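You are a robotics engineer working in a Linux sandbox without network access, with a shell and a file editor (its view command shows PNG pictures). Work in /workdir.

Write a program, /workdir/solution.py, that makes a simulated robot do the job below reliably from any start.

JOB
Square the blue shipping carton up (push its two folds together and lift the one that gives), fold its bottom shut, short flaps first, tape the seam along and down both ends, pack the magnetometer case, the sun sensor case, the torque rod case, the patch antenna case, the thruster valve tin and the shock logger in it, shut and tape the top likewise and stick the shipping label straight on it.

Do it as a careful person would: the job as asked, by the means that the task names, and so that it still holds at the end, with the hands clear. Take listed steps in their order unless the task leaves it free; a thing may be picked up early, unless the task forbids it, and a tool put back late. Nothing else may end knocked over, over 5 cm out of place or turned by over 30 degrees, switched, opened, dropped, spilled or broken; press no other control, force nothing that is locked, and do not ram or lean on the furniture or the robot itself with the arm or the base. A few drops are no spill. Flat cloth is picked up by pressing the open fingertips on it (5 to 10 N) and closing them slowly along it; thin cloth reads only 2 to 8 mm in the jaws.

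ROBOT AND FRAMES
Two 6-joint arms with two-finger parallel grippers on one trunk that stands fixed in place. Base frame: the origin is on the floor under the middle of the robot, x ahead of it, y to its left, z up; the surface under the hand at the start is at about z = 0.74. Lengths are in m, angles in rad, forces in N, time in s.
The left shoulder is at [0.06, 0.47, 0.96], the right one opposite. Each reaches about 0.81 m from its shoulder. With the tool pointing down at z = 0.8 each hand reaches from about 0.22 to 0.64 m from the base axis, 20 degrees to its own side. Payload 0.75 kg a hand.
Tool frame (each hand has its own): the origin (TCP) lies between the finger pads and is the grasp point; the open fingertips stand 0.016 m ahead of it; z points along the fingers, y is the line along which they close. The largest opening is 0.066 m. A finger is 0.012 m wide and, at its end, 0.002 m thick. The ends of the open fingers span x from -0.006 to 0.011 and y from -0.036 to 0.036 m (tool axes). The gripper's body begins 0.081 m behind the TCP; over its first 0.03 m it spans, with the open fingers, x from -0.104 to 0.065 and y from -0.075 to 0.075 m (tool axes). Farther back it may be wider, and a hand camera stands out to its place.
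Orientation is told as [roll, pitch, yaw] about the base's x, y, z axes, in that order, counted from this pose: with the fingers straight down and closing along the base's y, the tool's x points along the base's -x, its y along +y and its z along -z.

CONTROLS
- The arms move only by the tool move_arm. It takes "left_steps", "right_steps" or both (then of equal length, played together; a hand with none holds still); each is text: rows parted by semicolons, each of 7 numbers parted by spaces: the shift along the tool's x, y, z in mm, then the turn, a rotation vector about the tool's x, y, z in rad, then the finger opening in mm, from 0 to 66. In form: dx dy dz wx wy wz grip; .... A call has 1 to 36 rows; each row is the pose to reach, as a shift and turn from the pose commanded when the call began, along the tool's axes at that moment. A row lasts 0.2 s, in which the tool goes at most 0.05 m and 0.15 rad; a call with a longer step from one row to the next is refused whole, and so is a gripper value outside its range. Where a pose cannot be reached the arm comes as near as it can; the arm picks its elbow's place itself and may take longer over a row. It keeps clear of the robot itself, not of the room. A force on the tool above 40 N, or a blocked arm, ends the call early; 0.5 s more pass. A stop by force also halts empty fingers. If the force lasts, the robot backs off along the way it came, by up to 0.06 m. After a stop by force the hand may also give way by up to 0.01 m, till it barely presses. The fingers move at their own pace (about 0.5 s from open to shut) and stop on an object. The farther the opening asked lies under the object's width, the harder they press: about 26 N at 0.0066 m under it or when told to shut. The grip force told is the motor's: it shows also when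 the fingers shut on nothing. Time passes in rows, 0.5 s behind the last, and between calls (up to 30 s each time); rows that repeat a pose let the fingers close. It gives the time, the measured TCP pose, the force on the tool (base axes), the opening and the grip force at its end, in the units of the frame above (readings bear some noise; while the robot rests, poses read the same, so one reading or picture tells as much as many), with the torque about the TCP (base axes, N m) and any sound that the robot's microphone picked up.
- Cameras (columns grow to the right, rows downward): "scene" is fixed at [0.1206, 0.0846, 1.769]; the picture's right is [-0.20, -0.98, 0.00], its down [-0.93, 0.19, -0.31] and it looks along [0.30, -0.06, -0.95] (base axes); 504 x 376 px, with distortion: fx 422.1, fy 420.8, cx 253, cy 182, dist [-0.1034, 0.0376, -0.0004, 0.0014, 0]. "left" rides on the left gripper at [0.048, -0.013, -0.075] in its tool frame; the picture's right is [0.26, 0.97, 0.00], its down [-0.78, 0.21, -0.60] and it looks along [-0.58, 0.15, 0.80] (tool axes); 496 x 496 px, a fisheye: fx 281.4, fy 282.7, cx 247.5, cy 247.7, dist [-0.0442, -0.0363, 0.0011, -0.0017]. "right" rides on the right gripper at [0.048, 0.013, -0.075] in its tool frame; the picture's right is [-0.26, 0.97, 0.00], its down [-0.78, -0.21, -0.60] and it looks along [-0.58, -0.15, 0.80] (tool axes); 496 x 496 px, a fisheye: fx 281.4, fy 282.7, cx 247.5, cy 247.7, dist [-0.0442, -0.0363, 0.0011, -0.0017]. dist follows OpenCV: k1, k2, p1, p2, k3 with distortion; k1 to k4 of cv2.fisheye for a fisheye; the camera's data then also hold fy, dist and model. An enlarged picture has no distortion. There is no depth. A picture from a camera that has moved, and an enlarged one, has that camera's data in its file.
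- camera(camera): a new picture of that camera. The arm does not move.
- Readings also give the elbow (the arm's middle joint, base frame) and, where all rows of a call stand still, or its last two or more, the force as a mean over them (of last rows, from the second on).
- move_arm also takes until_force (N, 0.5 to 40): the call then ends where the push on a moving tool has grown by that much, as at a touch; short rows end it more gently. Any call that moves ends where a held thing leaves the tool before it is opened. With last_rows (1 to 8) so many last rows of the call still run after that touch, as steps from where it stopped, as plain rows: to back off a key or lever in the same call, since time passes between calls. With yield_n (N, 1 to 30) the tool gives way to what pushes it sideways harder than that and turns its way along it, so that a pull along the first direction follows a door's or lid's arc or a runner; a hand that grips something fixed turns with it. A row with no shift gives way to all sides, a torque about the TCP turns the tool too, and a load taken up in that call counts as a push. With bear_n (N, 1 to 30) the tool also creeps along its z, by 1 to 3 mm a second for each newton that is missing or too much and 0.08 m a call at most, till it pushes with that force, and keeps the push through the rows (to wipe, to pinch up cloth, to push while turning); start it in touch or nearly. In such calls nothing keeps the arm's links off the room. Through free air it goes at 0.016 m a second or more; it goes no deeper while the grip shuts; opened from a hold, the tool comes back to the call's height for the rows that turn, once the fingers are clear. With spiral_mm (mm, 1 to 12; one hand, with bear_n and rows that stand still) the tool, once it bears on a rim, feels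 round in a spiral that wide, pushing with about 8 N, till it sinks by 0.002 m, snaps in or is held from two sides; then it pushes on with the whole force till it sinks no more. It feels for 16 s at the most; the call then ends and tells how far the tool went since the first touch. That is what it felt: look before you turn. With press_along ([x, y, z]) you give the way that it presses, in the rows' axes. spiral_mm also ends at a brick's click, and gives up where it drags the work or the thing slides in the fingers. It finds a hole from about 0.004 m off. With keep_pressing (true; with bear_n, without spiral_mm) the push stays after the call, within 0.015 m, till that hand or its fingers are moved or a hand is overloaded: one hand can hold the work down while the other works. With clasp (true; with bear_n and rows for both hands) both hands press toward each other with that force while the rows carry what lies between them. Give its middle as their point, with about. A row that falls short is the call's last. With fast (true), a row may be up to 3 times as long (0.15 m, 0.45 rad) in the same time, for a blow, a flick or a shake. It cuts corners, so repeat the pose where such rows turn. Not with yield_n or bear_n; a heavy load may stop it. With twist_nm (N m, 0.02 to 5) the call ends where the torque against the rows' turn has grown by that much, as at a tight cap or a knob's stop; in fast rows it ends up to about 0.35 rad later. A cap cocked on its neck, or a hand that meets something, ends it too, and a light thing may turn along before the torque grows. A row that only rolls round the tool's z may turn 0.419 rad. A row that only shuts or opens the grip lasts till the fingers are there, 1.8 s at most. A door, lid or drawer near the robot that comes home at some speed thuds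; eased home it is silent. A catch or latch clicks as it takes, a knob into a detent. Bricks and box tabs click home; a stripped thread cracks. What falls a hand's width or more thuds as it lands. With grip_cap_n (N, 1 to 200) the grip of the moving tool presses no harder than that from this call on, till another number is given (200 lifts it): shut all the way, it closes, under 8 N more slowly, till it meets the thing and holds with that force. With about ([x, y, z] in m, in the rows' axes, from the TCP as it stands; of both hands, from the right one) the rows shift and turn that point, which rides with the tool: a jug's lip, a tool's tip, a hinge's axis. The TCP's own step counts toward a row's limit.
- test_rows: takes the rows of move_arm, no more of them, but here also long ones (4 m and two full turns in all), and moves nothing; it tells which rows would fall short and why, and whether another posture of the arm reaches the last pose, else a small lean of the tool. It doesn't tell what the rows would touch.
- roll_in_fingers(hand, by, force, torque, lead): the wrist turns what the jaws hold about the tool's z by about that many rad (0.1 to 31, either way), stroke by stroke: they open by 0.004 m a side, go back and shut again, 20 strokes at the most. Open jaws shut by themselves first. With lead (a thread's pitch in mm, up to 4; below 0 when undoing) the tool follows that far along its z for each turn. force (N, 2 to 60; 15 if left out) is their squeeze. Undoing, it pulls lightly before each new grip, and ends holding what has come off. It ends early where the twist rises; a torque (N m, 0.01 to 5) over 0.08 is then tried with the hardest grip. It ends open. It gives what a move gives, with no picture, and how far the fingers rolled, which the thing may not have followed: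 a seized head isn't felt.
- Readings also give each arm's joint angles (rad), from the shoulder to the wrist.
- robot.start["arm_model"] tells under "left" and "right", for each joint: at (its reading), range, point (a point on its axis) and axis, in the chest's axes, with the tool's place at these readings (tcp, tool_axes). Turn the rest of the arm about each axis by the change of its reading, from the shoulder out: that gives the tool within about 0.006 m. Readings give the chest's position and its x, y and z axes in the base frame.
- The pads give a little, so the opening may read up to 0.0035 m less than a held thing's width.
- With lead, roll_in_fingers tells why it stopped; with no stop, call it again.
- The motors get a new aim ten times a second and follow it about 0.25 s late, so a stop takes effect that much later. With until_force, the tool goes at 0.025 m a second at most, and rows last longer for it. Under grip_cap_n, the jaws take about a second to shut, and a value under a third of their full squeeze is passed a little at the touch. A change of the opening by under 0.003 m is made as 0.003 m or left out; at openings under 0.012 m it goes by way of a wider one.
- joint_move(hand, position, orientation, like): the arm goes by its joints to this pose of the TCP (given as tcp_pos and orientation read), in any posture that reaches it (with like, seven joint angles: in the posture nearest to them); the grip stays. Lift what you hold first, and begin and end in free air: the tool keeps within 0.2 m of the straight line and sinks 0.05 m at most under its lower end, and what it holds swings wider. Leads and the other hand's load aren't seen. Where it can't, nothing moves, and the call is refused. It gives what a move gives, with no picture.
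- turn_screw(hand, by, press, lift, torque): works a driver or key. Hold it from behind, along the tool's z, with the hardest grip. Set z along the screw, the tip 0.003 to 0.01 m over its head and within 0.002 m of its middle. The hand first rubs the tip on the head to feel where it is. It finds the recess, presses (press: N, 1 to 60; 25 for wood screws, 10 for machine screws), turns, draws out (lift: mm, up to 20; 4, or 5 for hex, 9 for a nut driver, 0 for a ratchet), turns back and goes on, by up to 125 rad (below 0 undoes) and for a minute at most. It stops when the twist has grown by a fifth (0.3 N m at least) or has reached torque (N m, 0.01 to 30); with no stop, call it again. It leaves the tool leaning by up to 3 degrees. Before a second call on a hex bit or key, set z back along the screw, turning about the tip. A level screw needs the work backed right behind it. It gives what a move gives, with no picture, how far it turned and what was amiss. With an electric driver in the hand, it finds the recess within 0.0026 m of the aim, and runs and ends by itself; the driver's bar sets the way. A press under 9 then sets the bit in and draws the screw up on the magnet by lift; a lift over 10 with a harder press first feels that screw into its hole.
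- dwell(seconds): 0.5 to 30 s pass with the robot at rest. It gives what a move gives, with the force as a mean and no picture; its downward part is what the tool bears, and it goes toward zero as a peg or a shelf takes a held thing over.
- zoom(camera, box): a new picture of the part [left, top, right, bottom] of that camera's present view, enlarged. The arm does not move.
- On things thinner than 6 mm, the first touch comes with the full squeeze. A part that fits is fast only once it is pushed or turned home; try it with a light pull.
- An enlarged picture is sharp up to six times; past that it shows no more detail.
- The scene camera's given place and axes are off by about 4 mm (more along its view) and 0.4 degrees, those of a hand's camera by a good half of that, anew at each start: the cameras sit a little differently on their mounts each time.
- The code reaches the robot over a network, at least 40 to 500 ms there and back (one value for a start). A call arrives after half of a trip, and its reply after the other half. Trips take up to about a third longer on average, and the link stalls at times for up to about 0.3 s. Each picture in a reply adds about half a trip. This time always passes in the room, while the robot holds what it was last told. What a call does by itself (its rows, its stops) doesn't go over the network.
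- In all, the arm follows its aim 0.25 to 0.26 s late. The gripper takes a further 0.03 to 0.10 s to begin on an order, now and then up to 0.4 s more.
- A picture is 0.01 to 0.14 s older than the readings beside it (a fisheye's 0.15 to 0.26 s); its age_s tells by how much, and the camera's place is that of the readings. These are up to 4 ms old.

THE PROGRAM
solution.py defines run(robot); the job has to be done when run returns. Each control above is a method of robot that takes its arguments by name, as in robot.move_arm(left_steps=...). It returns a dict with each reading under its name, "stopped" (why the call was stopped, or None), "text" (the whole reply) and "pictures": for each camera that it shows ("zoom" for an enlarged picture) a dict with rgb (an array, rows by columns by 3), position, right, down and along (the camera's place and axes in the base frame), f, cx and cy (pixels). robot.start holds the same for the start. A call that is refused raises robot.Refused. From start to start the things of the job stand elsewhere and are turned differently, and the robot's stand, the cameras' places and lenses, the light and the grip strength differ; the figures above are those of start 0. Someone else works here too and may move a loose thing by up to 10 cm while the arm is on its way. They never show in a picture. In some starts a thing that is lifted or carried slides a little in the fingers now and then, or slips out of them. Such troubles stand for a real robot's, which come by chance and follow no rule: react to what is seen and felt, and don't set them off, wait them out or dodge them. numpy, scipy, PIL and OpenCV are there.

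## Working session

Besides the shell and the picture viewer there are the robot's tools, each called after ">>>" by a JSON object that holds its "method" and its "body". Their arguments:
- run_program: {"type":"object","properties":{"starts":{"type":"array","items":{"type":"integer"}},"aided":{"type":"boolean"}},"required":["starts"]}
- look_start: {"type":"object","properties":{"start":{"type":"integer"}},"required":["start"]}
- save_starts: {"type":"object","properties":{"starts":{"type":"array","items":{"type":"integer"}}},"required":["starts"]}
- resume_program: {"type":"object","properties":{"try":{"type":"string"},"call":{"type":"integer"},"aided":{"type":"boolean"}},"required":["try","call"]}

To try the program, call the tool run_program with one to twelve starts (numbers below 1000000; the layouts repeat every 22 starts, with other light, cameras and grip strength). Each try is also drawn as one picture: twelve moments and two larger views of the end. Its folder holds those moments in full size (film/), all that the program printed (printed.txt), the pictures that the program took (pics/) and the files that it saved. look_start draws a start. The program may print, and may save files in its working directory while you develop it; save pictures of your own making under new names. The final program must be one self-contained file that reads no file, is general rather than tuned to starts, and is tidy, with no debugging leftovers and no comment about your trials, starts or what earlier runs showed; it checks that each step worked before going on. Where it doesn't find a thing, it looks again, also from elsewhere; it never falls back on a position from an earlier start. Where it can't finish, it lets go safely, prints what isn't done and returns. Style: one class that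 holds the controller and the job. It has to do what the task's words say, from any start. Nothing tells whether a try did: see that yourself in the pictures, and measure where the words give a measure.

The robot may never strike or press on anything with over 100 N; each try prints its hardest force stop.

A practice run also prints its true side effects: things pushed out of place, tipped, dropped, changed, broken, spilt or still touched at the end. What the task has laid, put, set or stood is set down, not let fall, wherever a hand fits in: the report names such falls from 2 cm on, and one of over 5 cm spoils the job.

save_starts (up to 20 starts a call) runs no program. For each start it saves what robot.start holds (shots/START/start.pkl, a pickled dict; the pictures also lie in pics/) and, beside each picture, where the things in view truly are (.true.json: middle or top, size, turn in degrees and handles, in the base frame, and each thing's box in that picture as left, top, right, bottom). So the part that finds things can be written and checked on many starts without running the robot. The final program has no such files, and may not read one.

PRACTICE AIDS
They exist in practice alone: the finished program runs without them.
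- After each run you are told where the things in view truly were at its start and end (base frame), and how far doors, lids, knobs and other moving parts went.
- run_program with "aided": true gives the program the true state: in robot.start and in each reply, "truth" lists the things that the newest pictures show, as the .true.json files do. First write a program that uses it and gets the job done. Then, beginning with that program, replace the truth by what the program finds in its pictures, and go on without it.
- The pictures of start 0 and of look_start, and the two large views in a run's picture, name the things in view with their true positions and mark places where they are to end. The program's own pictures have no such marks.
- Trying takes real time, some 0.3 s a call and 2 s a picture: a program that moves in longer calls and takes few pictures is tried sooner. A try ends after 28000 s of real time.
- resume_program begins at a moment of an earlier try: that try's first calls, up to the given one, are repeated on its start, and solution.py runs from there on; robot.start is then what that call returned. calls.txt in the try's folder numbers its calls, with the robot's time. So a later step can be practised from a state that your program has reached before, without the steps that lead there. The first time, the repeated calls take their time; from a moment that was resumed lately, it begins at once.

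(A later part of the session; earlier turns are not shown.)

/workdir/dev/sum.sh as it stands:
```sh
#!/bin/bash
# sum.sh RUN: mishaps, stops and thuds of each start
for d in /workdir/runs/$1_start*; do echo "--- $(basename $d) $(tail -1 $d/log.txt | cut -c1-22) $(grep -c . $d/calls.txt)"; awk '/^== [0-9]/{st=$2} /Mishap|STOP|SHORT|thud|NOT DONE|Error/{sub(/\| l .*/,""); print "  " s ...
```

```bash
cd /workdir; dev/sum.sh 107 | cut -c1-150; awk '/^== 14/{p=1} p' runs/107_start61/log.txt | grep -B7 -A7 -m1 "slipped" | cut -c1-200
```

```text
--- 107_start45 [595] t=1544 end | l [ 595
  9: SHORT 363 ["left hand out of reach, approached as far as the arm can: row 7 (row 7: the arm can't take that pose from this posture; short by 0.00
--- 107_start48 [554] t=1421 end | l [ 554
--- 107_start51 [552] t=1474 end | l [ 552
--- 107_start54 [584] t=1459 end | l [ 584
--- 107_start57 [448] t=1114 end | l [ 448
  4: SHORT 152 ["left hand out of reach, approached as far as the arm can: row 23 (row 23: the arm can't take that pose from this posture; short by 0.
  13: Mishap: there is no room to take the shock logger.
  13: Mishap: there is no room to take the shock logger.
  13: Mishap: there is no room to take the shock logger.
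  13: Mishap: there is no room to take the shock logger.
  13: NOT DONE pack the shock logger
--- 107_start60 [729] t=1257 end | l [ 729
  2: Mishap: the sun sensor case isn't between the fingers.
  12: Mishap: the thruster valve tin is nowhere to be seen.
  12: Mishap: the thruster valve tin is nowhere to be seen.
  12: Mishap: the thruster valve tin isn't where it was seen.
  12: Mishap: the thruster valve tin isn't where it was seen.
  12: NOT DONE pack the thruster valve tin
--- 107_start61 [538] t=1342 end | l [ 538
  14:       <477 thud>
  14: [477] t=1188 STOP stopped in row 36 (right hand): the held thing left the tool; the commanded pose is now the measured 
  14: Mishap: the tape gun slipped out of the right hand.
  14: Mishap: the tape gun doesn't lie right side up.
  14: Mishap: the tape gun doesn't lie right side up.
  14: Mishap: the tape gun doesn't lie right side up.
  14: NOT DONE shut and tape the top
--- 107_start75 [576] t=1548 end | l [ 576
  12: Mishap: the thruster valve tin isn't between the fingers.
[468] t=1163 mv | l [ 0.31  -0.063  0.85 ] e[ 15 -11  39] F[ 3  6 22] g65.5 | r [ 0.413 -0.536  0.759] e[ 0 -1  0] F[2 0 2] g40.0
[471] t=1171 mv | l [ 0.31  -0.063  0.85 ] e[ 15 -11  39] F[ 3  6 23] g65.5 | r [ 0.456 -0.508  0.891] e[ 0 -2 -2] F[-6  0 -4] g22.0/11
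[473] t=1176 mv | l [ 0.309 -0.063  0.849] e[ 14 -11  39] F[ 5  4 22] g65.5 | r [ 0.488 -0.483  0.915] e[2 1 2] F[-8  0  0] g21.7/32
[474] t=1178 mv | l [ 0.309 -0.063  0.849] e[ 14 -11  39] F[ 3  6 23] g65.5 | r [ 0.481 -0.491  0.942] e[ 2 -1 -1] F[ 1  0 -7] g21.7/32
  [476] fit tape right 0.80 [ 0.493 -0.462  0.91 ] 32.7  [-0.9 -0.3  0.6  2.5  0.6 -2.1]
      <477 thud>
[477] t=1188 STOP stopped in row 36 (right hand): the held thing left the tool; the commanded pose is now the measured | l [ 0.31  -0.063  0.85 ] e[ 15 -11  39] F[-3  4  5] g65.5 | r [ 0.384 -0.47   1
Mishap: the tape gun slipped out of the right hand.
[481] t=1193 mv | l [ 0.305 -0.06   0.922] e[ 1 -1  1] F[ 1  0 -3] g65.8 | r [ 0.384 -0.471  1.017] e[1 0 1] F[1 1 1] g40.0
  easiest reach the tape gun T {'r': (0.98, [-0.2, 0.2, 2.0, 0.0, 0.9, 2.4])}
  [484] fit carton scene 0.92 [ 0.341 -0.102  0.792] 147.3 [89. 90. 90. 90. 87.] 
  easiest fold the long flaps 25 {'l': (0.99, [-0.8, 0.4, 1.7, -1.0, 0.6, 0.4])}
  easiest fold the long flaps -15 {'r': (0.99, [0.7, -0.2, 2.5, 1.1, 0.5, 0.3])}
  [488] fit carton left 0.55 [ 0.343 -0.101  0.792] 147.1 [89. 90. 90. 88. 87.] [ 0.9 -0.   0.4 -2.4  1.   1.1]
  [490] fit carton right 0.53 [ 0.345 -0.099  0.792] 147.0 [90. 91. 90. 90. 87.] [-1.  -0.6  0.3  2.6  0.5 -2.1]
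```

```bash
cd /workdir; awk '/^== 13/{p=1} p' runs/107_start57/log.txt | cut -c1-210 | head -14; echo; awk '/^== 12/{p=1} p' runs/107_start60/log.txt | cut -c1-150 | head -14; awk '/^== 12/{p=1} p' runs/107_start60/log.txt | grep "fit thruster left" | awk '{print $1,$5,$6,$7}' | head -40 | tr '\n' ';'
```

```text
== 13 pack the shock logger
  [437] fit shock scene 0.00 [0.469 0.224 0.75 ] 50.4  
  [439] fit shock scene 0.94 [0.324 0.128 0.75 ] 178.8  
  [440] fit carton scene 0.95 [ 0.35  -0.001  0.792] 90.4 [89.  1.  2. -0.  2.] 
Mishap: there is no room to take the shock logger.
[441] t=1108 mv | l [0.315 0.016 1.044] e[2 0 2] F[-6  8 -4] g59.4 | r [ 0.148 -0.611  1.042] e[-2  0 -1] F[ 1 -1  0] g65.9
  [443] fit shock scene 0.92 [0.323 0.128 0.75 ] 178.8  
  [444] fit carton scene 0.93 [ 0.35  -0.002  0.792] 90.5 [88.  1.  3. -0.  2.] 
Mishap: there is no room to take the shock logger.
  [445] fit shock scene 0.92 [0.323 0.128 0.75 ] 178.9  
  [446] fit carton scene 0.93 [ 0.35  -0.002  0.792] 90.5 [88.  1.  3.  0.  3.] 
Mishap: there is no room to take the shock logger.
  [447] fit shock scene 0.92 [0.322 0.128 0.75 ] 178.9  
  [448] fit carton scene 0.95 [ 0.35  -0.002  0.792] 90.5 [88.  1.  3. -0.  3.] 

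== 12 pack the thruster valve tin
  [398] fit thruster scene 0.33 [0.299 0.204 0.756] 0.0  
  easiest take the thruster valve tin ['T', 0.048, -24] {'l': (0.61, [-0.5, 0.2, 2.2, -0.7, 0.8, 2.4])}
  [402] fit thruster left 0.46 [0.299 0.204 0.756] 0.0  [-1.   0.2  0.   1.8 -1.2 -3. ]
  [403] fit thruster scene 0.34 [0.299 0.203 0.756] 0.0  
  [405] fit thruster scene 0.34 [0.299 0.204 0.756] 0.0  
  [407] fit thruster scene 0.32 [0.199 0.114 0.756] 0.0  
  [408] fit thruster scene 0.15 [0.202 0.063 0.756] 0.0  
  [409] fit thruster scene 0.05 [0.23  0.083 0.756] 0.0  
  [411] fit thruster scene 0.38 [0.2   0.114 0.756] 0.0  
  [412] fit thruster scene 0.15 [0.199 0.064 0.756] 0.0  
  [413] fit thruster scene 0.00 [0.388 0.113 0.756] 0.0  
  [418] fit thruster left 0.23 [0.294 0.194 0.756] 0.0  [-1.   0.3  0.1  1.9 -1.4 -3. ]
  [420] fit thruster left 0.21 [0.219 0.188 0.756] 0.0  [-1.   0.3  0.   1.9 -1.4 -3. ]
[402] 0.46 [0.299 0.204;[418] 0.23 [0.294 0.194;[420] 0.21 [0.219 0.188;[422] 0.09 [0.203 0.161;[427] 0.07 [0.205 0.084;[429] 0.29 [0.304 0.191;[431] 0.24 [0.219 0.134;[436] 0.00 [0.165 0.157;[438] 0.14 [0.169 0.287;[440] 0.00 [0.167 0.221;[445] 0.18 [0.331 0.186;[450] 0.14 [0.273 0.229;[452] 0.18 [0.192 0.225;[454] 0.15 [0.193 0.271;[459] 0.00 [0.162 0.076;[461] 0.00 [0.161 0.013;[463] 0.15 [0.165 0.142;[468] 0.16 [0.384 0.12;[470] 0.00 [0.318 0.182;[472] 0.11 [0.423 0.114;[477] 0.11 [0.168 0.391;[479] 0.00 [0.17 0.295;[481] 0.00 [0.171 0.349;[499] 0.47 [0.3 0.204;[515] 0.25 [0.295 0.193;[517] 0.20 [0.22 0.187;[519] 0.08 [0.204 0.161;[524] 0.27 [0.303 0.191;[526] 0.07 [0.202 0.081;[528] 0.29 [0.22 0.133;[533] 0.00 [0.167 0.259;[535] 0.14 [0.169 0.297;[537] 0.00 [0.165 0.161;[542] 0.20 [0.332 0.187;[547] 0.13 [0.274 0.229;[549] 0.20 [0.192 0.227;[551] 0.14 [0.193 0.272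;[556] 0.15 [0.165 0.177;[558] 0.00 [0.162 0.127;[560] 0.00 [0.162 0.092;
```

```bash
cd /workdir/src; wc -l *.py; cat 40_seeing.py
```

```text
   216 00_head.py
   132 05_shapes.py
   185 10_sight.py
   278 30_motion.py
   283 40_seeing.py
   129 50_square.py
   168 55_carry.py
   110 60_flaps.py
   254 65_tape.py
   226 70_pack.py
    86 75_label.py
    70 80_job.py
   118 dev.py
    21 drop.py
    39 dry.py
    17 dry_more.py
     5 sub.py
     6 t1.py
     9 t2.py
     2 t3.py
     8 t4.py
    52 tlib.py
    17 tr.py
    12 y.py
    17 y0.py
    10 y1.py
    22 y2.py
    15 y3.py
    16 ychain.py
     8 yr.py
    11 z.py
  2542 total

    # ------------------------------------------------------------ seeing

    def forget(self, key, spread=None, value=0):
        """Begin anew with one part of the estimate."""
        part = PART[key]
        self.state[part] = value
        self.doubt[part], self.doubt[:, part] = 0, 0
        self.doubt[part, part] = np.diag(np.square(SPREADS[key] if spread is None else spread))

    def expect(self, name, T, shift=0.03, turn=0.3):
        """Take a thing to lie at about this pose, unsure only of its place and its turn on the level."""
        self.base[name] = T
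        self.forget(name, vec(shift, shift, 5 * EXACT, EXACT, EXACT, EXACT if name == TIN else turn))

    def where(self, name, state=None):
        change, T = (self.state if state is None else state)[PART[name]], self.base[name]
        return shifted(turned(T, change[3:], T[:3, 3]), change[:3])

    def boxes(self, name, state=None, seen=False):
        """A thing's boxes, or those of them whose outline is looked for."""
        T = self.where(name, state)
        if name != CARTON:
            return placed(T, (OUTLINES if seen else SHAPES)[name])
        shear, *upper = (self.state if state is None else state)[PART[FOLDS]]
        boxes = placed(T, carton_boxes(shear, upper, self.lower_flaps))
        boxes[:, 0, 2] += TABLE - corners(boxes)[..., 2].min() + T[2, 3] - self.base[name][2, 3]
        return boxes

    def touches_table(self, hand):
        """Correct the estimate by the hand's lower fingertip lying on the table, unless it is too far off for that."""
        T, points, axes = chain(hand, self.read_joints(hand) + self.offsets(hand))
        tip = min(apply(T, np.outer((-1, 1), (0, self.gap(hand) / 2 + 0.002, 0))), key=lambda p: p[2])
        if abs(TABLE - tip[2]) < 0.005:
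            slope = np.zeros(len(self.state))
            slope[PART["zero", hand]] = slope[PART["play", hand]] = np.cross(axes, tip - points)[:, 2]
            gain = self.doubt @ slope / (slope @ self.doubt @ slope + 0.0003 ** 2)
            self.state += gain * (TABLE - tip[2])
            self.doubt -= np.outer(gain, slope @ self.doubt)

    def true_camera(self, view, state):
        """The pose that the camera of a view truly had, and how the estimate shifts and turns that."""
        camera, T, frame = view["camera"], view["told"], view["told"][:3, :3]
        effect = np.zeros((6, len(state)))
        if camera != SCENE:
            q = view["joints"] + state[PART["zero", camera]] + state[PART["play", camera]]
            hand, points, axes = chain(camera, q)
            T = hand @ inverse(forward(camera, view["joints"])) @ T
            frame = T[:3, :3]
            effect[:, PART["zero", camera]] = effect[:, PART["play", camera]] = np.c_[np.cross(axes, T[:3, 3] - points), axes].T
        effect[:, PART["mount", camera]] = np.kron(np.eye(2), frame)
        mount = state[PART["mount", camera]]
        return T @ pose(mount[:3], rot(mount[3:])), effect

    def view(self, camera, points=None, margin=0.03):
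        """An enlarged picture that takes in these points, or all there is to see."""
        lens = self.lenses[camera]
        size = np.array(lens["rgb"].shape[1::-1])
        low, high = np.zeros(2), size - 1.0
        if camera != SCENE:
            self.call("dwell", seconds=0.5)
        if points is not None:
            T = camera_pose(lens) if camera == SCENE else self.at(camera) @ self.mounts[camera]
            p = apply(inverse(T), np.reshape(points, (-1, 3)))
            pixels = lens_pixels(lens, (p[:, None] + CORNERS * (margin, margin, 0)).reshape(-1, 3))
            middle, half = (pixels.min(0) + pixels.max(0)) / 2, np.maximum(np.ptp(pixels, axis=0) / 2, size / 14)
            low, high = np.clip(middle - half, 0, size - 41), np.clip(middle + half, 40, size - 1)
        picture = self.call("zoom", camera=camera, box=[int(v) for v in (*low, *high)])["pictures"]["zoom"]
        view = dict(camera=camera, rgb=picture["rgb"], told=camera_pose(picture), f=picture["f"],
                    centre=vec(picture["cx"], picture["cy"]), joints=camera in HANDS and self.read_joints(camera))
        view["pose"] = self.true_camera(view, self.state)[0]
        body = {hand: arm_balls(hand, self.read_joints(hand) + self.offsets(hand), self.gap(hand), *self.held[hand])
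                for hand in HANDS}
        if camera != SCENE:
            body[camera] = body[camera][:2 * len(FINGER)]
        balls = np.vstack(list(body.values()))
        cubes = np.concatenate([balls[:, None, :3], view["pose"][:3, :3].T * balls[:, 3, None, None]], axis=1)
        view["hidden"] = silhouette(view, cubes)
        return view

    def fit(self, name, view, reach):
        """Lay a thing's outline on a view. Gives the share of it that fits, the estimate and that one's doubt."""
        free = np.r_[PART[name], PART[FOLDS]] if name == CARTON else np.r_[PART[name]]
        view, state, like = dict(view), self.state.copy(), likeness(name, view)
        if view["camera"] == SCENE and name in (*ITEMS, GUN):
            view["hidden"] = view["hidden"] | silhouette(view, self.boxes(CARTON))
        known = np.linalg.inv(self.doubt)
        for reach in np.geomspace(max(reach, 0.004), 0.003, 3 + int(reach ** 0.5 * 25)):
            view["pose"], effect = self.true_camera(view, state)
            boxes = self.boxes(name, state, True)
            edge, share, normals = rim(view, boxes)
            if len(edge) < 12:
                return 0, self.state, self.doubt
            points = rim_points(boxes, edge, share)
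            local = apply(inverse(view["pose"]), points)
            pixel = local[:, 2] / view["f"]
            miss, in_sight = find_edges(view, like, project(view, points), normals, np.maximum(reach / pixel, 3))
            found, miss = np.isfinite(miss), np.nan_to_num(miss) * pixel
            across = np.c_[normals, -(normals * local[:, :2]).sum(1) / local[:, 2]] @ view["pose"][:3, :3].T
            slope = -np.c_[across, np.cross(points - view["pose"][:3, 3], across)] @ effect
            for i in free[np.diag(self.doubt)[free] > 2 * EXACT ** 2]:
                nudged = self.boxes(name, state + 1e-5 * (np.arange(len(state)) == i), True)
                slope[:, i] = ((rim_points(nudged, edge, share) - points) * across).sum(1) / 1e-5
            noise, step = np.hypot(0.0015, pixel) + (reach - 0.003) / 2, np.zeros(len(state))
            for _ in range(4):
                weight = found / noise ** 2 / (1 + ((miss - slope @ step) / np.maximum(reach / 3, pixel)) ** 2)
                sureness = known + slope.T * weight @ slope
                step = np.linalg.solve(sureness, slope.T @ (weight * miss) + known @ (self.state - state))
            state += step
        fits = found & (np.abs(miss - slope @ step) < 0.0015 + pixel)
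        return fits.sum() / max(in_sight.sum(), 0.35 * len(edge)), state, np.linalg.inv(sureness)

    def see(self, name, camera=SCENE, reach=0.03, enough=0.55):
        """Look at a thing that is about where it is taken to be. Tells whether it was seen there."""
        view = self.view(camera, corners(self.boxes(name)), reach + 0.01)
        share, state, doubt = self.fit(name, view, reach)
        if share >= enough:
            self.state, self.doubt = state, doubt
        return share >= enough

    def gaze(self, hand, point, distance, lean, roll):
        """Joint angles at which the hand's camera has a point ahead of the fingers; lean is outward and sideways."""
        out = unit((point - SHOULDER[hand]) * (1, 1, 0))
        along = unit(out * math.tan(lean[0]) + np.cross(UP, out) * math.tan(lean[1]) - UP)
        T = facing(point - along * distance, along, x=-rot(UP * roll) @ out)
        return solve(hand, T @ pose((-0.03, 0, 0)))

    def look_from_above(self, hand, point, distance, lean=(0.2, 0), roll=0.0):
        """Bring the hand's camera over a point, leaning outward as far as the reach needs. Tells whether it could."""
        gap = self.room(hand)
        for further, more in itertools.product((0, 0.06, 0.12), (0, 0.2, 0.4, 0.6)):
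            q = self.gaze(hand, point, distance + further, (lean[0] + more, lean[1]), roll)
            if q is not None and gap(q) > 0.04:
                self.travel(hand, q)
                return True
        return False

    def scan(self, camera, area, side=0.55):
        """Views of an area of the table, given by two corners, tile by tile."""
        counts = np.ceil(np.ptp(area, axis=0) / side).astype(int)
        size = np.ptp(area, axis=0) / counts
        tiles = [area[0] + size * index + np.outer((0, 1), size) for index in np.ndindex(*counts)]
        return [(self.view(camera, corners(box((*tile.mean(0), TABLE + 0.04), (*size, 0.08))), 0.05), tile)
                for tile in tiles]

    def seek(self, name, scan):
        """Try the places in a scan that look most like a thing. Tells whether it is at one of them."""
        before = self.state.copy(), self.doubt.copy(), self.base[name]
        turns = np.radians({CARTON: np.arange(-48, 49, 3), GUN: np.arange(0, 360, 4), LABEL: np.arange(-60, 61, 5),
                            TIN: [0]}.get(name, np.arange(0, 180, 10)))
        self.loosen(name)
        camera, places = scan[0][0]["camera"], []
        for T in ways_to_lie(name) if name in self.fallen else [self.where(name)]:
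            self.expect(name, T)
            for view, tile in scan:
                found = likely_places(view, likeness(name, view), self.boxes(name, seen=True), T[:3, 3], tile, turns)
                places += [(score, pose((x, y, T[2, 3]), rot(UP * turn) @ T[:3, :3])) for score, x, y, turn in found]
        for _, T in sorted(places, key=lambda place: -place[0])[:4]:
            self.expect(name, T, 0.015, 0.15)
            if self.see(name, camera, 0.015 if camera in HANDS else 0.012 if name in (CARTON, GUN) else 0.008):
                self.fallen.discard(name)
                return True
        self.state, self.doubt, self.base[name] = before
        return False

    def find(self, name, area, scan=None):
        """Search an area for a thing: with the scene camera, with the arms out of its way, and from the hands."""
        if self.seek(name, scan or self.scan(SCENE, area)):
            return
        free = [hand for hand in HANDS if not self.held[hand] and np.linalg.norm(self.lag(hand)) < 0.015]
        self.park(*free)
        if self.seek(name, self.scan(SCENE, area, 0.35)):
            return
        points = level_grid(np.add(area[0], 0.03), area[1], 0.12, TABLE).reshape(-1, 3)
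        for point in sorted(points, key=lambda point: math.dist(point[:2], np.mean(area, 0))):
            for hand in sorted(free, key=lambda hand: math.dist(SHOULDER[hand], point))[:1]:
                self.park(*[other for other in free if other != hand])
                if self.look_from_above(hand, point, 0.3) and self.seek(name, self.scan(hand, around(point, 0.1))):
                    return
        self.park(*free)
        if not self.seek(name, self.scan(SCENE, WORKTOP)):
            raise Failed(f"the {name} is nowhere to be seen")

    def behind_carton(self, name):
        """Tells whether the carton is in the way of the scene camera's view of a thing on the table."""
        middle = self.where(name)[:3, 3]
        sight = beads((middle, camera_pose(self.lenses[SCENE])[:3, 3], 0.015))
        return name in (*ITEMS, GUN) and clearance(sight, self.boxes(CARTON)) < 0

    def check_place(self, name, surely=False):
        """Make sure of where a thing is, which someone may have moved. Tells whether it is where it was.

        Unless it has to be sure, a thing behind the carton is left to be looked at by the hand that takes it.
        """
        T = self.where(name)
        self.loosen(name, 0.005, 0.05)
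        if name in self.fallen or not (self.see(name, SCENE, 0.012) or self.behind_carton(name) and not surely):
            self.find(name, around(T[:3, 3], 0.15))
        return not self.has_moved(name, T)

    def expect_carton(self, T, folds, spread=STANDING):
        """Flaps that have never been folded stand quite straight."""
        straight = np.r_[False, np.abs(folds[1:]) < 15]
        self.expect(CARTON, T, 0.02, 0.1)
        self.forget(FOLDS, np.where(straight, 0.02, spread), np.where(straight, 0, np.radians(folds)))

    def see_guesses(self, guesses, spread=STANDING):
        """Find the carton by the best of some guesses at its pose and at the angles of its shear and its upper flaps."""
        view, fits = self.view(SCENE, [T[:3, 3] for T, _ in guesses], 0.24), []
        for search in (False, True):
            for T, folds in guesses:
                self.expect_carton(T, folds, spread)
                if search:
                    self.seek(CARTON, [(view, around(T[:3, 3], 0.15))])
                fits.append((*self.fit(CARTON, view, 0.01 if search else 0.025), self.base[CARTON]))
                if fits[-1][0] > 0.78:
                    break
            share, self.state, self.doubt, self.base[CARTON] = max(fits, key=lambda fit: fit[0])
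            if share > 0.7:
                return
        self.check_place(CARTON)

    def look_round(self):
        """Make sure of where the loose things lie."""
        names = [name for name in (*ITEMS, GUN) if name in self.base]
        view = self.view(SCENE, [self.where(name)[:3, 3] for name in names], 0.1)
        for name in names:
            self.loosen(name, 0.003, 0.03)
            if self.fit(name, view, 0.008)[0] < 0.55:
                self.check_place(name)

    def loosen(self, name, shift=0.03, turn=0.3):
        """Allow that a thing has shifted and turned on the level."""
        self.expect(name, pose((*self.where(name)[:2, 3], self.base[name][2, 3]), self.where(name)[:3, :3]), shift, turn)

    def survey(self):
        """Find all that the job needs, and what stands round it."""
        self.park(*sorted(HANDS, key=lambda hand: abs(self.at(hand)[1, 3]), reverse=True))
        whole = self.view(SCENE, corners(box((0.5, 0, TABLE), (0.75, 1, 0))))
        self.forget(FOLDS, [0.003] + [EXACT] * 4, (rad(2), 0, 0, 0, 0))
        self.expect(CARTON, facing((0.4, 0, TABLE), (-1, 0, 0), x=(0, 1, 0)))
        middle = np.array(((0.25, -0.35), (0.65, 0.2)))
        self.find(CARTON, middle, [(whole, middle)])
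        for names, area in ((ITEMS, ((0.22, -0.25), (0.74, 0.6))), ((GUN, LABEL), ((0.32, -0.68), (0.82, -0.2)))):
            scan = self.scan(SCENE, area)
            for name in names:
                self.expect(name, pose((*np.mean(area, 0), TABLE + HEIGHTS[name])))
                self.find(name, area, scan)
        self.fixtures["feeder"] = placed(self.where(LABEL), FEEDER)
        self.edge = table_edge(whole)
        foot = board_foot(whole, self.surroundings("table", "platform"))
        self.fixtures["board"] = placed(foot @ pitched(20), box((0.05, 0, 0.2), (0.1, 0.52, 0.4)))

    def calibrate(self):
        """Learn where the joints' zero points truly are from each hand's views of the flat carton."""
        for hand, side in SIDES:
            seen = 0
            for along, distance, lean, roll in ((0.05, 0.26, (0.3, 0), 0.9), (0.12, 0.17, (0.1, 0.5), -0.3),
                                                (0, 0.18, (0.7, 0), 0), (0.08, 0.2, (0.2, -0.5), 1.3)):
                point = apply(self.where(CARTON), (along * side, 0, 0))
                if self.look_from_above(hand, point, distance, (lean[0], lean[1] * side), roll * side):
                    seen += self.see(CARTON, hand, 0.035) or not self.check_place(CARTON) and self.see(CARTON, hand, 0.035)
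            self.park(hand)
            if not seen:
                raise Failed(f"the {hand} hand's camera doesn't show the carton")

    def approach(self, name, plan):
        """Bring hands near a thing, as plan() gives their joint angles and openings, and look whether it is still there."""
        for _ in range(4):
            goals = plan()
            for hand, (q, opening) in goals.items():
                self.travel(hand, q, opening)
            before = self.where(name)
            self.loosen(name, 0.004, 0.03)
            seen = [self.see(name, hand, 0.01) for hand in goals]
            if (any(seen) or self.see(name, SCENE, 0.01)) and not self.has_moved(name, before):
                return
            self.park(*goals)
            self.check_place(name, surely=True)
        raise Failed(f"the {name} isn't where it was seen")

    def has_moved(self, name, before, by=0.014):
        return name in self.fallen or np.dot(apart(before, self.where(name)), (1, 0.05)) > by
```

```bash
cd /workdir/src; cat 10_sight.py; cat 05_shapes.py
```

```text
# ---------------------------------------------------------------- pictures
# A view is an enlarged picture, which has no distortion: rgb, the camera's pose, its focal length and its centre.

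def camera_pose(picture):
    return pose(picture["position"], np.column_stack([picture[axis] for axis in ("right", "down", "along")]))


def project(view, points):
    p = apply(inverse(view["pose"]), points)
    return view["centre"] + view["f"] * p[..., :2] / np.maximum(p[..., 2:], 0.004)


def on_level(view, pixels, z):
    rays = np.c_[(np.reshape(pixels, (-1, 2)) - view["centre"]) / view["f"], np.ones(np.size(pixels) // 2)]
    rays, eye = rays @ view["pose"][:3, :3].T, view["pose"][:3, 3]
    return eye + rays * (z - eye[2]) / rays[:, 2:]


def lens_pixels(lens, p):
    """Where points, given in a camera's own axes, lie in its plain picture."""
    off = np.linalg.norm(p[:, :2], axis=1, keepdims=True) + 1e-9
    r = np.minimum(np.arctan2(off, p[:, 2:]), 1.1)
    if lens.get("model") != "fisheye":
        r = np.tan(r)
    k1, k2 = lens.get("dist", (0, 0))[:2]
    return vec(lens["cx"], lens["cy"]) + lens["f"] * p[:, :2] / off * r * (1 + k1 * r ** 2 + k2 * r ** 4)


def sample(image, pixels):
    at = np.asarray(pixels, np.float32).reshape(-1, pixels.shape[-2], 2)
    values = cv2.remap(image, at, None, cv2.INTER_LINEAR, borderMode=cv2.BORDER_REPLICATE)
    return values.reshape(pixels.shape[:-1] + image.shape[2:])


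def filled(shape, outlines):
    mask = np.zeros(shape, np.uint8)
    for outline in np.clip(outlines, -8000, 8000):
        cv2.fillConvexPoly(mask, cv2.convexHull(np.round(outline * 8).astype(np.int32)), 255, shift=3)
    return mask


def silhouette(view, boxes):
    points = corners(boxes)
    ahead = (apply(inverse(view["pose"]), points)[..., 2] > 0.01).sum(1) >= 4
    return filled(view["rgb"].shape[:2], project(view, points[ahead]))


def rim(view, boxes, count=140):
    """Points on the outline of boxes: their edges, their shares along these, and the outward normals in the picture."""
    mask = silhouette(view, boxes)
    contours = cv2.findContours(mask, cv2.RETR_LIST, cv2.CHAIN_APPROX_NONE)[0]
    pixels = np.vstack([c[:, 0] for c in contours] + [np.zeros((2, 2))])
    pixels = pixels[::1 + len(pixels) // count]
    ends = corners(boxes)[:, EDGES].reshape(-1, 2, 3)
    a, b = project(view, ends).transpose(1, 0, 2)
    share = np.clip(((pixels[:, None] - a) * (b - a)).sum(2) / (((b - a) ** 2).sum(1) + 1e-9), 0, 1)
    miss = np.linalg.norm(a + share[..., None] * (b - a) - pixels[:, None], axis=2)
    edge = miss.argmin(1)
    share = share[np.arange(len(edge)), edge]
    normal = unit((b - a)[edge, ::-1] * (1, -1) + 1e-9)
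    across = sample(mask, pixels[:, None] + normal[:, None] * vec(-5, -2.5, 2.5, 5)[:, None]) > 127
    good = (across[:, :2] != across[:, 2:][:, ::-1]).all(1) & (across[:, 0] == across[:, 1]) & (miss.min(1) < 1.5)
    near, far = np.maximum(apply(inverse(view["pose"]), ends[edge])[..., 2].T, 0.004)
    share = share * near / (share * near + (1 - share) * far)
    return edge[good], share[good, None], (normal * np.where(across[:, :1], 1, -1))[good]


def rim_points(boxes, edge, share):
    ends = corners(boxes)[:, EDGES].reshape(-1, 2, 3)[edge]
    return ends[:, 0] * (1 - share) + ends[:, 1] * share


def find_edges(view, likeness, pixels, normals, reach):
    """How far along its normal each pixel is from where the likeness ends (or nan), and whether that place is in sight."""
    step = np.maximum(reach / 10, 1)
    t = np.arange(-14, 15)
    at = pixels[:, None] + normals[:, None] * (step[:, None] * t)[..., None]
    like, colour = sample(likeness, at), sample(view["rgb"].astype(np.float32), at)
    hidden = (sample(view["hidden"], at) > 0) | (at < 1).any(2) | (at > np.subtract(likeness.shape[::-1], 2)).any(2)
    k, rows = np.arange(4, len(t) - 4), np.arange(len(pixels))
    blind = hidden[:, k - 3] | hidden[:, k] | hidden[:, k + 3]
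    drop = np.where(blind, 0, sum(like[:, k - j] - like[:, k + j] for j in (1, 2, 3)) / 3)
    best = (drop - 0.25 * np.abs(t[k]) * (step / reach)[:, None]).argmax(1)
    strip = colour[rows[:, None], k[best, None] + np.arange(-4, 5)]
    inner, outer = strip[:, :2].mean(1, keepdims=True), strip[:, -2:].mean(1, keepdims=True)
    cover = ((strip[:, 2:7] - outer) * (inner - outer)).sum(2) / (((inner - outer) ** 2).sum(2) + 1)
    offset = (t[k[best]] - 2.5 + np.clip(cover, 0, 1).sum(1)) * step
    return np.where(drop[rows, best] > 0.4, offset, np.nan), ~blind[:, len(k) // 2]


HUES = {CARTON: (210, 25), GUN: (15, 30), TAPE: (30, 20), MAGNETOMETER: (137, 30), SUN_SENSOR: (48, 12), ROD: (260, 25), LOGGER: (23, 13)}


def likeness(name, view):
    """How much each pixel looks like a thing, from 0 to 1. Colours are taken relative to the light table."""
    image = cv2.GaussianBlur(view["rgb"].astype(np.float32), (0, 0), 0.7)
    plain = image[np.ptp(image, axis=2) < 0.25 * image.max(2)]
    if len(plain) > 1000:
        image = image * 160 / np.percentile(plain, 75, axis=0).astype(np.float32)
    hue, saturation, value = cv2.split(cv2.cvtColor(image / 160, cv2.COLOR_RGB2HSV))
    if name == TIN:
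        return np.clip((0.75 - value) / 0.22, 0, 1) * np.clip((0.25 - saturation) / 0.1, 0, 1) * (value > 0.28)
    if name == LABEL:
        return np.clip((image.min(2) / 160 - 0.4) / 0.45, 0, 1)
    saturation *= value / (value + 0.08)
    vivid, dark = np.clip((saturation - 0.15) / 0.2, 0, 1), np.clip((0.55 - value) / 0.25, 0, 1)
    own = dark * (value < 0.3) * (1 - vivid)
    if name != ANTENNA:
        own = vivid * np.clip((HUES[name][1] - np.abs(wrap(hue - HUES[name][0], 360))) / 5, 0, 1)
    if name in ITEMS:
        band = 2 + int(0.005 * view["f"] / (view["pose"][2, 3] - TABLE))
        return np.maximum(vivid, dark) * (cv2.dilate(cv2.blur(own, (2, 2)), None, iterations=band) > 0.3)
    return np.maximum(own, dark * (1 - vivid)) if name == GUN else own


def around(point, reach):
    return np.array([point[:2] - reach, point[:2] + reach])


def level_grid(low, high, cell, z):
    x, y = np.meshgrid(*[np.arange(a, b, cell) for a, b in zip(low, high)])
    return np.stack([x, y, np.full_like(x, z)], axis=2)


def likely_places(view, like, boxes, middle, area, turns):
    """The best few (score, x, y, turn) in an area at which the outline of boxes, turned about a middle, would match a view."""
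    size = np.linalg.norm(corners(boxes) - middle, axis=2).max()
    cell = max(0.0015, size / 60)
    half = int(1.6 * size / cell) + 5
    grid = level_grid(area[0] - half * cell, area[1] + half * cell, cell, middle[2])
    pixels = project(view, grid)
    level = sample(like, pixels) * (sample(view["hidden"], pixels) == 0)
    ray = grid.mean((0, 1)) - view["pose"][:3, 3]
    scores = []
    for turn in turns:
        points = (corners(boxes) - middle) @ rot(UP * turn).T
        mask = filled((2 * half + 1,) * 2, (points - points[..., 2:] * ray / ray[2])[..., :2] / cell + half) // 255
        inner, outer = mask - cv2.erode(mask, None, iterations=3), cv2.dilate(mask, None, iterations=4) - mask
        scores.append(cv2.filter2D(level, -1, inner / inner.sum() - outer / outer.sum())[half:-half, half:-half])
    best, places = np.max(scores, axis=0), []
    while len(places) < 3 and best.max() > 0.12:
        row, column = np.unravel_index(best.argmax(), best.shape)
        turn = turns[np.argmax([score[row, column] for score in scores])]
        places.append((best[row, column], *grid[row + half, column + half, :2], turn))
        cv2.circle(best, (int(column), int(row)), half // 2, 0, -1)
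    return places


def table_edge(view):
    """The x of the table's near edge: the last place, going away from the robot, where the level grows much lighter."""
    grid = level_grid((0.12, -0.45), (0.4, 0.45), 0.002, TABLE)
    light = sample(view["rgb"].max(2).astype(np.float32), project(view, grid))
    rise = np.median(light[:, 5:] - light[:, :-5], axis=0) / np.median(light[:, -20:])
    return grid[0, 2 + np.flatnonzero(rise >= min(0.1, rise.max()))[-1], 0]


def board_foot(view, others):
    """The pose of the foot of the board with the instructions: the nearest long dark line behind the things."""
    grid = level_grid((0.5, -0.55), (0.95, 0.55), 0.002, TABLE)
    pixels = project(view, grid)
    lines = cv2.morphologyEx(sample(view["rgb"].max(2), pixels), cv2.MORPH_BLACKHAT, np.ones((1, 7), np.uint8))
    lines = np.minimum(lines, 12) * (cv2.dilate(sample(silhouette(view, others), pixels), None, iterations=4) == 0)
    turns, scores = np.radians(np.arange(-30, 31)), []
    for turn in turns:
        line = filled((201, 201), [100 + np.outer((-95, 95), heading(turn + SQUARE)[:2])])
        scores.append(cv2.filter2D(lines.astype(np.float32), -1, line / line.sum(), borderType=cv2.BORDER_CONSTANT))
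    turn, row, column = np.unravel_index(np.argmax(scores), np.shape(scores))
    column = np.flatnonzero(scores[turn][row] > 0.6 * np.max(scores))[0]
    return upright(grid[row, column], turns[turn])


# What is estimated on the way: each arm's zero points and the play in its joints, each camera's shift and turn on
# its mount, each thing's shift and turn from where it was taken to be, and the carton's shear and upper flaps.
SCENE, FOLDS = "scene", "folds"
SPREADS = {FOLDS: np.ones(5), ("mount", SCENE): vec(0.003, 0.003, 0.006, 0.005, 0.005, 0.005),
           **{("mount", hand): vec(0.0015, 0.0015, 0.0015, 0.003, 0.003, 0.003) for hand in HANDS},
           **{("zero", hand): vec(0.015, 0.012, 0.012, 0.045, 0.04, 0.04) for hand in HANDS},
           **{("play", hand): vec(0.003, 0.003, 0.003, 0.005, 0.005, 0.005) for hand in HANDS},
           **{name: np.ones(6) for name in (CARTON, *SHAPES)}}
PART = {key: slice(end - len(spread), end)
        for (key, spread), end in zip(SPREADS.items(), np.cumsum([len(s) for s in SPREADS.values()]))}
EXACT = 1e-4
LYING, STANDING = [0.15] + [0.02] * 4, [0.04] + [0.15] * 4  # how unsure a guess at the shear and the flaps is


# ---------------------------------------------------------------- shapes
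# The robot is a set of balls (x, y, z, radius). A thing is a set of boxes, each its middle and three half edges.

CORNERS = np.array([(x, y, z) for x in (-1, 1) for y in (-1, 1) for z in (-1, 1)])
EDGES = np.array([(a, b) for a in range(8) for b in range(a) if a ^ b in (1, 2, 4)])


def beads(*capsules):
    """Balls strung closely along capsules that are given as (from, to, radius)."""
    return np.array([[*p, r] for a, b, r in capsules
                     for p in np.linspace(a, b, 1 + math.ceil(math.dist(a, b) / max(r, 0.012)))])


def box(middle, size):
    return np.array([[middle, *np.diag(size) / 2]], float)


def placed(T, boxes):
    return np.concatenate([apply(T, boxes[:, :1]), boxes[:, 1:] @ T[:3, :3].T], axis=1)


def drum(middle, radius, height, sides=24):
    slat = box((0, 0, 0), (2 * radius * math.cos(math.pi / sides / 2), 2 * math.pi * radius / sides, height))
    return np.vstack([placed(upright(middle, 2 * math.pi * k / sides), slat) for k in range(sides // 2)])


def corners(boxes):
    return boxes[:, :1] + CORNERS @ boxes[:, 1:]


def resting_on(T, like):
    """A pose at the place and the turn on the level of one pose, and at the height and the tilt of another."""
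    turn = T[:3, :3] @ like[:3, :3].T
    return pose((*T[:2, 3], like[2, 3]), rot(UP * math.atan2(turn[1, 0] - turn[0, 1], turn[0, 0] + turn[1, 1])) @ like[:3, :3])


def balls_round(boxes, radius=0.012):
    """Balls along the edges of boxes."""
    return beads(*[(a, b, radius) for a, b in corners(boxes)[:, EDGES].reshape(-1, 2, 3)]) * (1, 1, 1, 0.3)


def clearance(balls, boxes):
    half = np.linalg.norm(boxes[:, 1:], axis=2)
    axes = boxes[:, 1:] / half[..., None]
    local = (balls[:, :3] @ axes.reshape(-1, 3).T).reshape(len(balls), -1, 3) - (axes * boxes[:, :1]).sum(2)
    return (np.linalg.norm(np.maximum(np.abs(local) - half, 0), axis=2) - balls[:, 3:]).min()


FINGER = beads(*[((0, 0.001, -0.006), (side * 0.013, 0.009, -0.045), 0.007) for side in (-1, 1)],
               *[((side * 0.017, 0.013, -0.064), (side * 0.01, 0.012, -0.085), 0.012) for side in (-1, 1)])
RAIL = corners(box((0, 0, -0.107), (0.035, 0.148, 0.021)))[0]
PALM = np.vstack([np.c_[RAIL, [0.001] * 8],
                  beads(*[((x, -0.063, -0.107), (x, 0.063, -0.107), 0.012) for x in (-0.007, 0.007)],
                        ((0, 0, -0.135), (0, 0, -0.2), 0.037), ((-0.04, 0, -0.145), (-0.084, 0, -0.13), 0.029),
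                        ((0.055, -0.016, -0.102), (0.055, 0.016, -0.102), 0.014))])


def finger_balls(opening):
    finger = FINGER + (0, opening / 2, 0, 0)
    return np.vstack([finger, finger * (1, -1, 1, 1)])


def arm_balls(hand, q, opening, *held):
    """The fingers, the rest of the gripper, what it holds, and the arm."""
    T, (shoulder, _, elbow, wrist, _, _), _ = chain(hand, q)
    near = np.vstack([finger_balls(opening), PALM, *held])
    links = np.vstack([np.linspace(shoulder, elbow, 7), np.linspace(elbow, wrist, 9)])
    return np.vstack([np.c_[apply(T, near[:, :3]), near[:, 3]], np.c_[links, [0.06] * 8 + [0.04] * 8]])


# The carton's frame lies in its middle, x along its length and z toward the flaps that are worked on.
# Its sides are counted from the long one at -y, anticlockwise. Flaps are at 0 when straight and at 90 degrees when shut.
CARD, LENGTH, WIDTH, FLAP = 0.0035, 0.24, 0.17, 0.0855
HINGE, SLOT = (0.0505, 0.047), (0.0024, 0.004)
SQUARE, TOP, FLOOR = rad(90), HINGE[0] + CARD / 2, CARD / 2 - HINGE[1]
ACROSS = [(x, y, yaw) for x, yaw in ((0, 90), (0.03, 90), (0, 105), (0, 75), (0.07, 90)) for y in (0, -0.04, 0.04, -0.08, -0.12, -0.16)]
ASLANT = [(x, y, yaw) for x, yaw in ((0, 145), (0, 135), (0.03, 135), (0.03, 145), (-0.025, 145), (0.03, 125), (0.06, 130))
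          for y in (-0.1, -0.13, -0.07, -0.16, -0.19)]
ASTRIDE, CLASP = 0.036, 0.06  # the openings with which the fingers span a fold and hold the carton


def carton_boxes(shear, upper, lower):
    side = WIDTH * heading(shear)
    nooks = np.array([vec(x * LENGTH, 0, 0) + y * side for x, y in ((-1, -1), (1, -1), (1, 1), (-1, 1))]) / 2
    boxes = []
    for i, (a, b) in enumerate(zip(nooks, np.roll(nooks, -1, 0))):
        along = unit(b - a)
        out = vec(along[1], -along[0], 0)
        middle = (a + b + out * CARD) / 2
        boxes.append([middle, (b - a) / 2 + along * 0.001, UP * HINGE[i % 2], out * CARD / 2])
        for z, angle in ((UP, upper[i]), (-UP, lower)):
            flap = (z * math.cos(angle) - out * math.sin(angle)) * FLAP / 2
            boxes.append([middle + z * HINGE[i % 2] + flap, (b - a) / 2 - along * SLOT[i % 2], flap,
                          (out * math.cos(angle) + z * math.sin(angle)) * CARD / 2])
    return np.array(boxes)


CARTON, GUN, TAPE, LABEL = "carton", "tape gun", "tape", "shipping label"
ITEMS = {"magnetometer case": (0.075, 0.05, 0.028), "sun sensor case": (0.07, 0.045, 0.026),
         "torque rod case": (0.1, 0.028, 0.028), "patch antenna case": (0.055, 0.052, 0.022),
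         "thruster valve tin": (0.048, 0.048, 0.032), "shock logger": (0.06, 0.036, 0.02)}
MAGNETOMETER, SUN_SENSOR, ROD, ANTENNA, TIN, LOGGER = ITEMS
SLOTS = {MAGNETOMETER: (-0.074, -0.036), SUN_SENSOR: (0.007, -0.036), ANTENNA: (0.079, -0.036),
         ROD: (-0.062, 0.028), TIN: (0.02, 0.033), LOGGER: (0.081, 0.03)}
PITCHES = (0, -12, 12, -24, 24, -36, -45)
LABEL_SIZE = (0.114, 0.076, 0.0004)
ROLL, ROLLER, NOSE = vec(0.037, 0.01, 0), vec(0.141, -0.049, 0), vec(0.145, -0.05, -0.029)
GUN_GRASP, GUN_PITCH = facing((-0.046, -0.0175, -0.01), -UP, x=(1, 0, 0)), 50
GUN_HOLD = turned(GUN_GRASP, (0, -rad(GUN_PITCH), 0), backed(GUN_GRASP, TIP)[:3, 3])
SHAPES = {name: box((0, 0, 0), size) for name, size in ITEMS.items()}
SHAPES[TIN] = drum((0, 0, 0), ITEMS[TIN][0] / 2, ITEMS[TIN][2])
SHAPES[LABEL] = box((0, 0, 0), LABEL_SIZE)
SHAPES[GUN] = np.vstack([box((-0.0866, -0.017, 0.001), (0.13, 0.0185, 0.03)), drum(ROLL, 0.053, 0.0535),
                         drum(ROLLER, 0.0115, 0.0565, 8),
                         placed(upright((0.092, 0.016, 0), rad(-61)), box((0, 0, 0), (0.078, 0.001, 0.053))),
                         placed(upright((0.13, -0.029, 0), rad(-29)), box((0, 0, 0), (0.045, 0.001, 0.053)))])
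OUTLINES = {**SHAPES, **{name: box((0, 0, 0), np.subtract(size, 0.0016)) for name, size in ITEMS.items()},
            TIN: drum((0, 0, ITEMS[TIN][2] / 2 - 0.0005), ITEMS[TIN][0] / 2, 0.001)}
HEIGHTS = {GUN: 0.029, LABEL: 0.075, **{name: size[2] / 2 for name, size in ITEMS.items()}}
FEEDER = box((0.028, 0, -0.039), (0.125, 0.125, 0.074))
PLATFORM = np.vstack([box((-0.12, 0, 0.533), (0.6, 1.4, 0.6)), box((-0.27, 0, 1.3), (0.16, 0.16, 1))])
WORKTOP = ((0.2, -0.72), (0.85, 0.72))


def ways_to_lie(name):
    """The poses in which a thing that falls may come to rest on the table."""
    turns = {GUN: [pitched(-21.6) @ rolled(-90), pitched(-6.7) @ rolled(90), rolled(180)], TIN: []}
    turns = [pose(), *turns.get(name, [rolled(90), pitched(90)])]
    return [shifted(T, UP * (TABLE - corners(placed(T, SHAPES[name]))[..., 2].min())) for T in turns]
```

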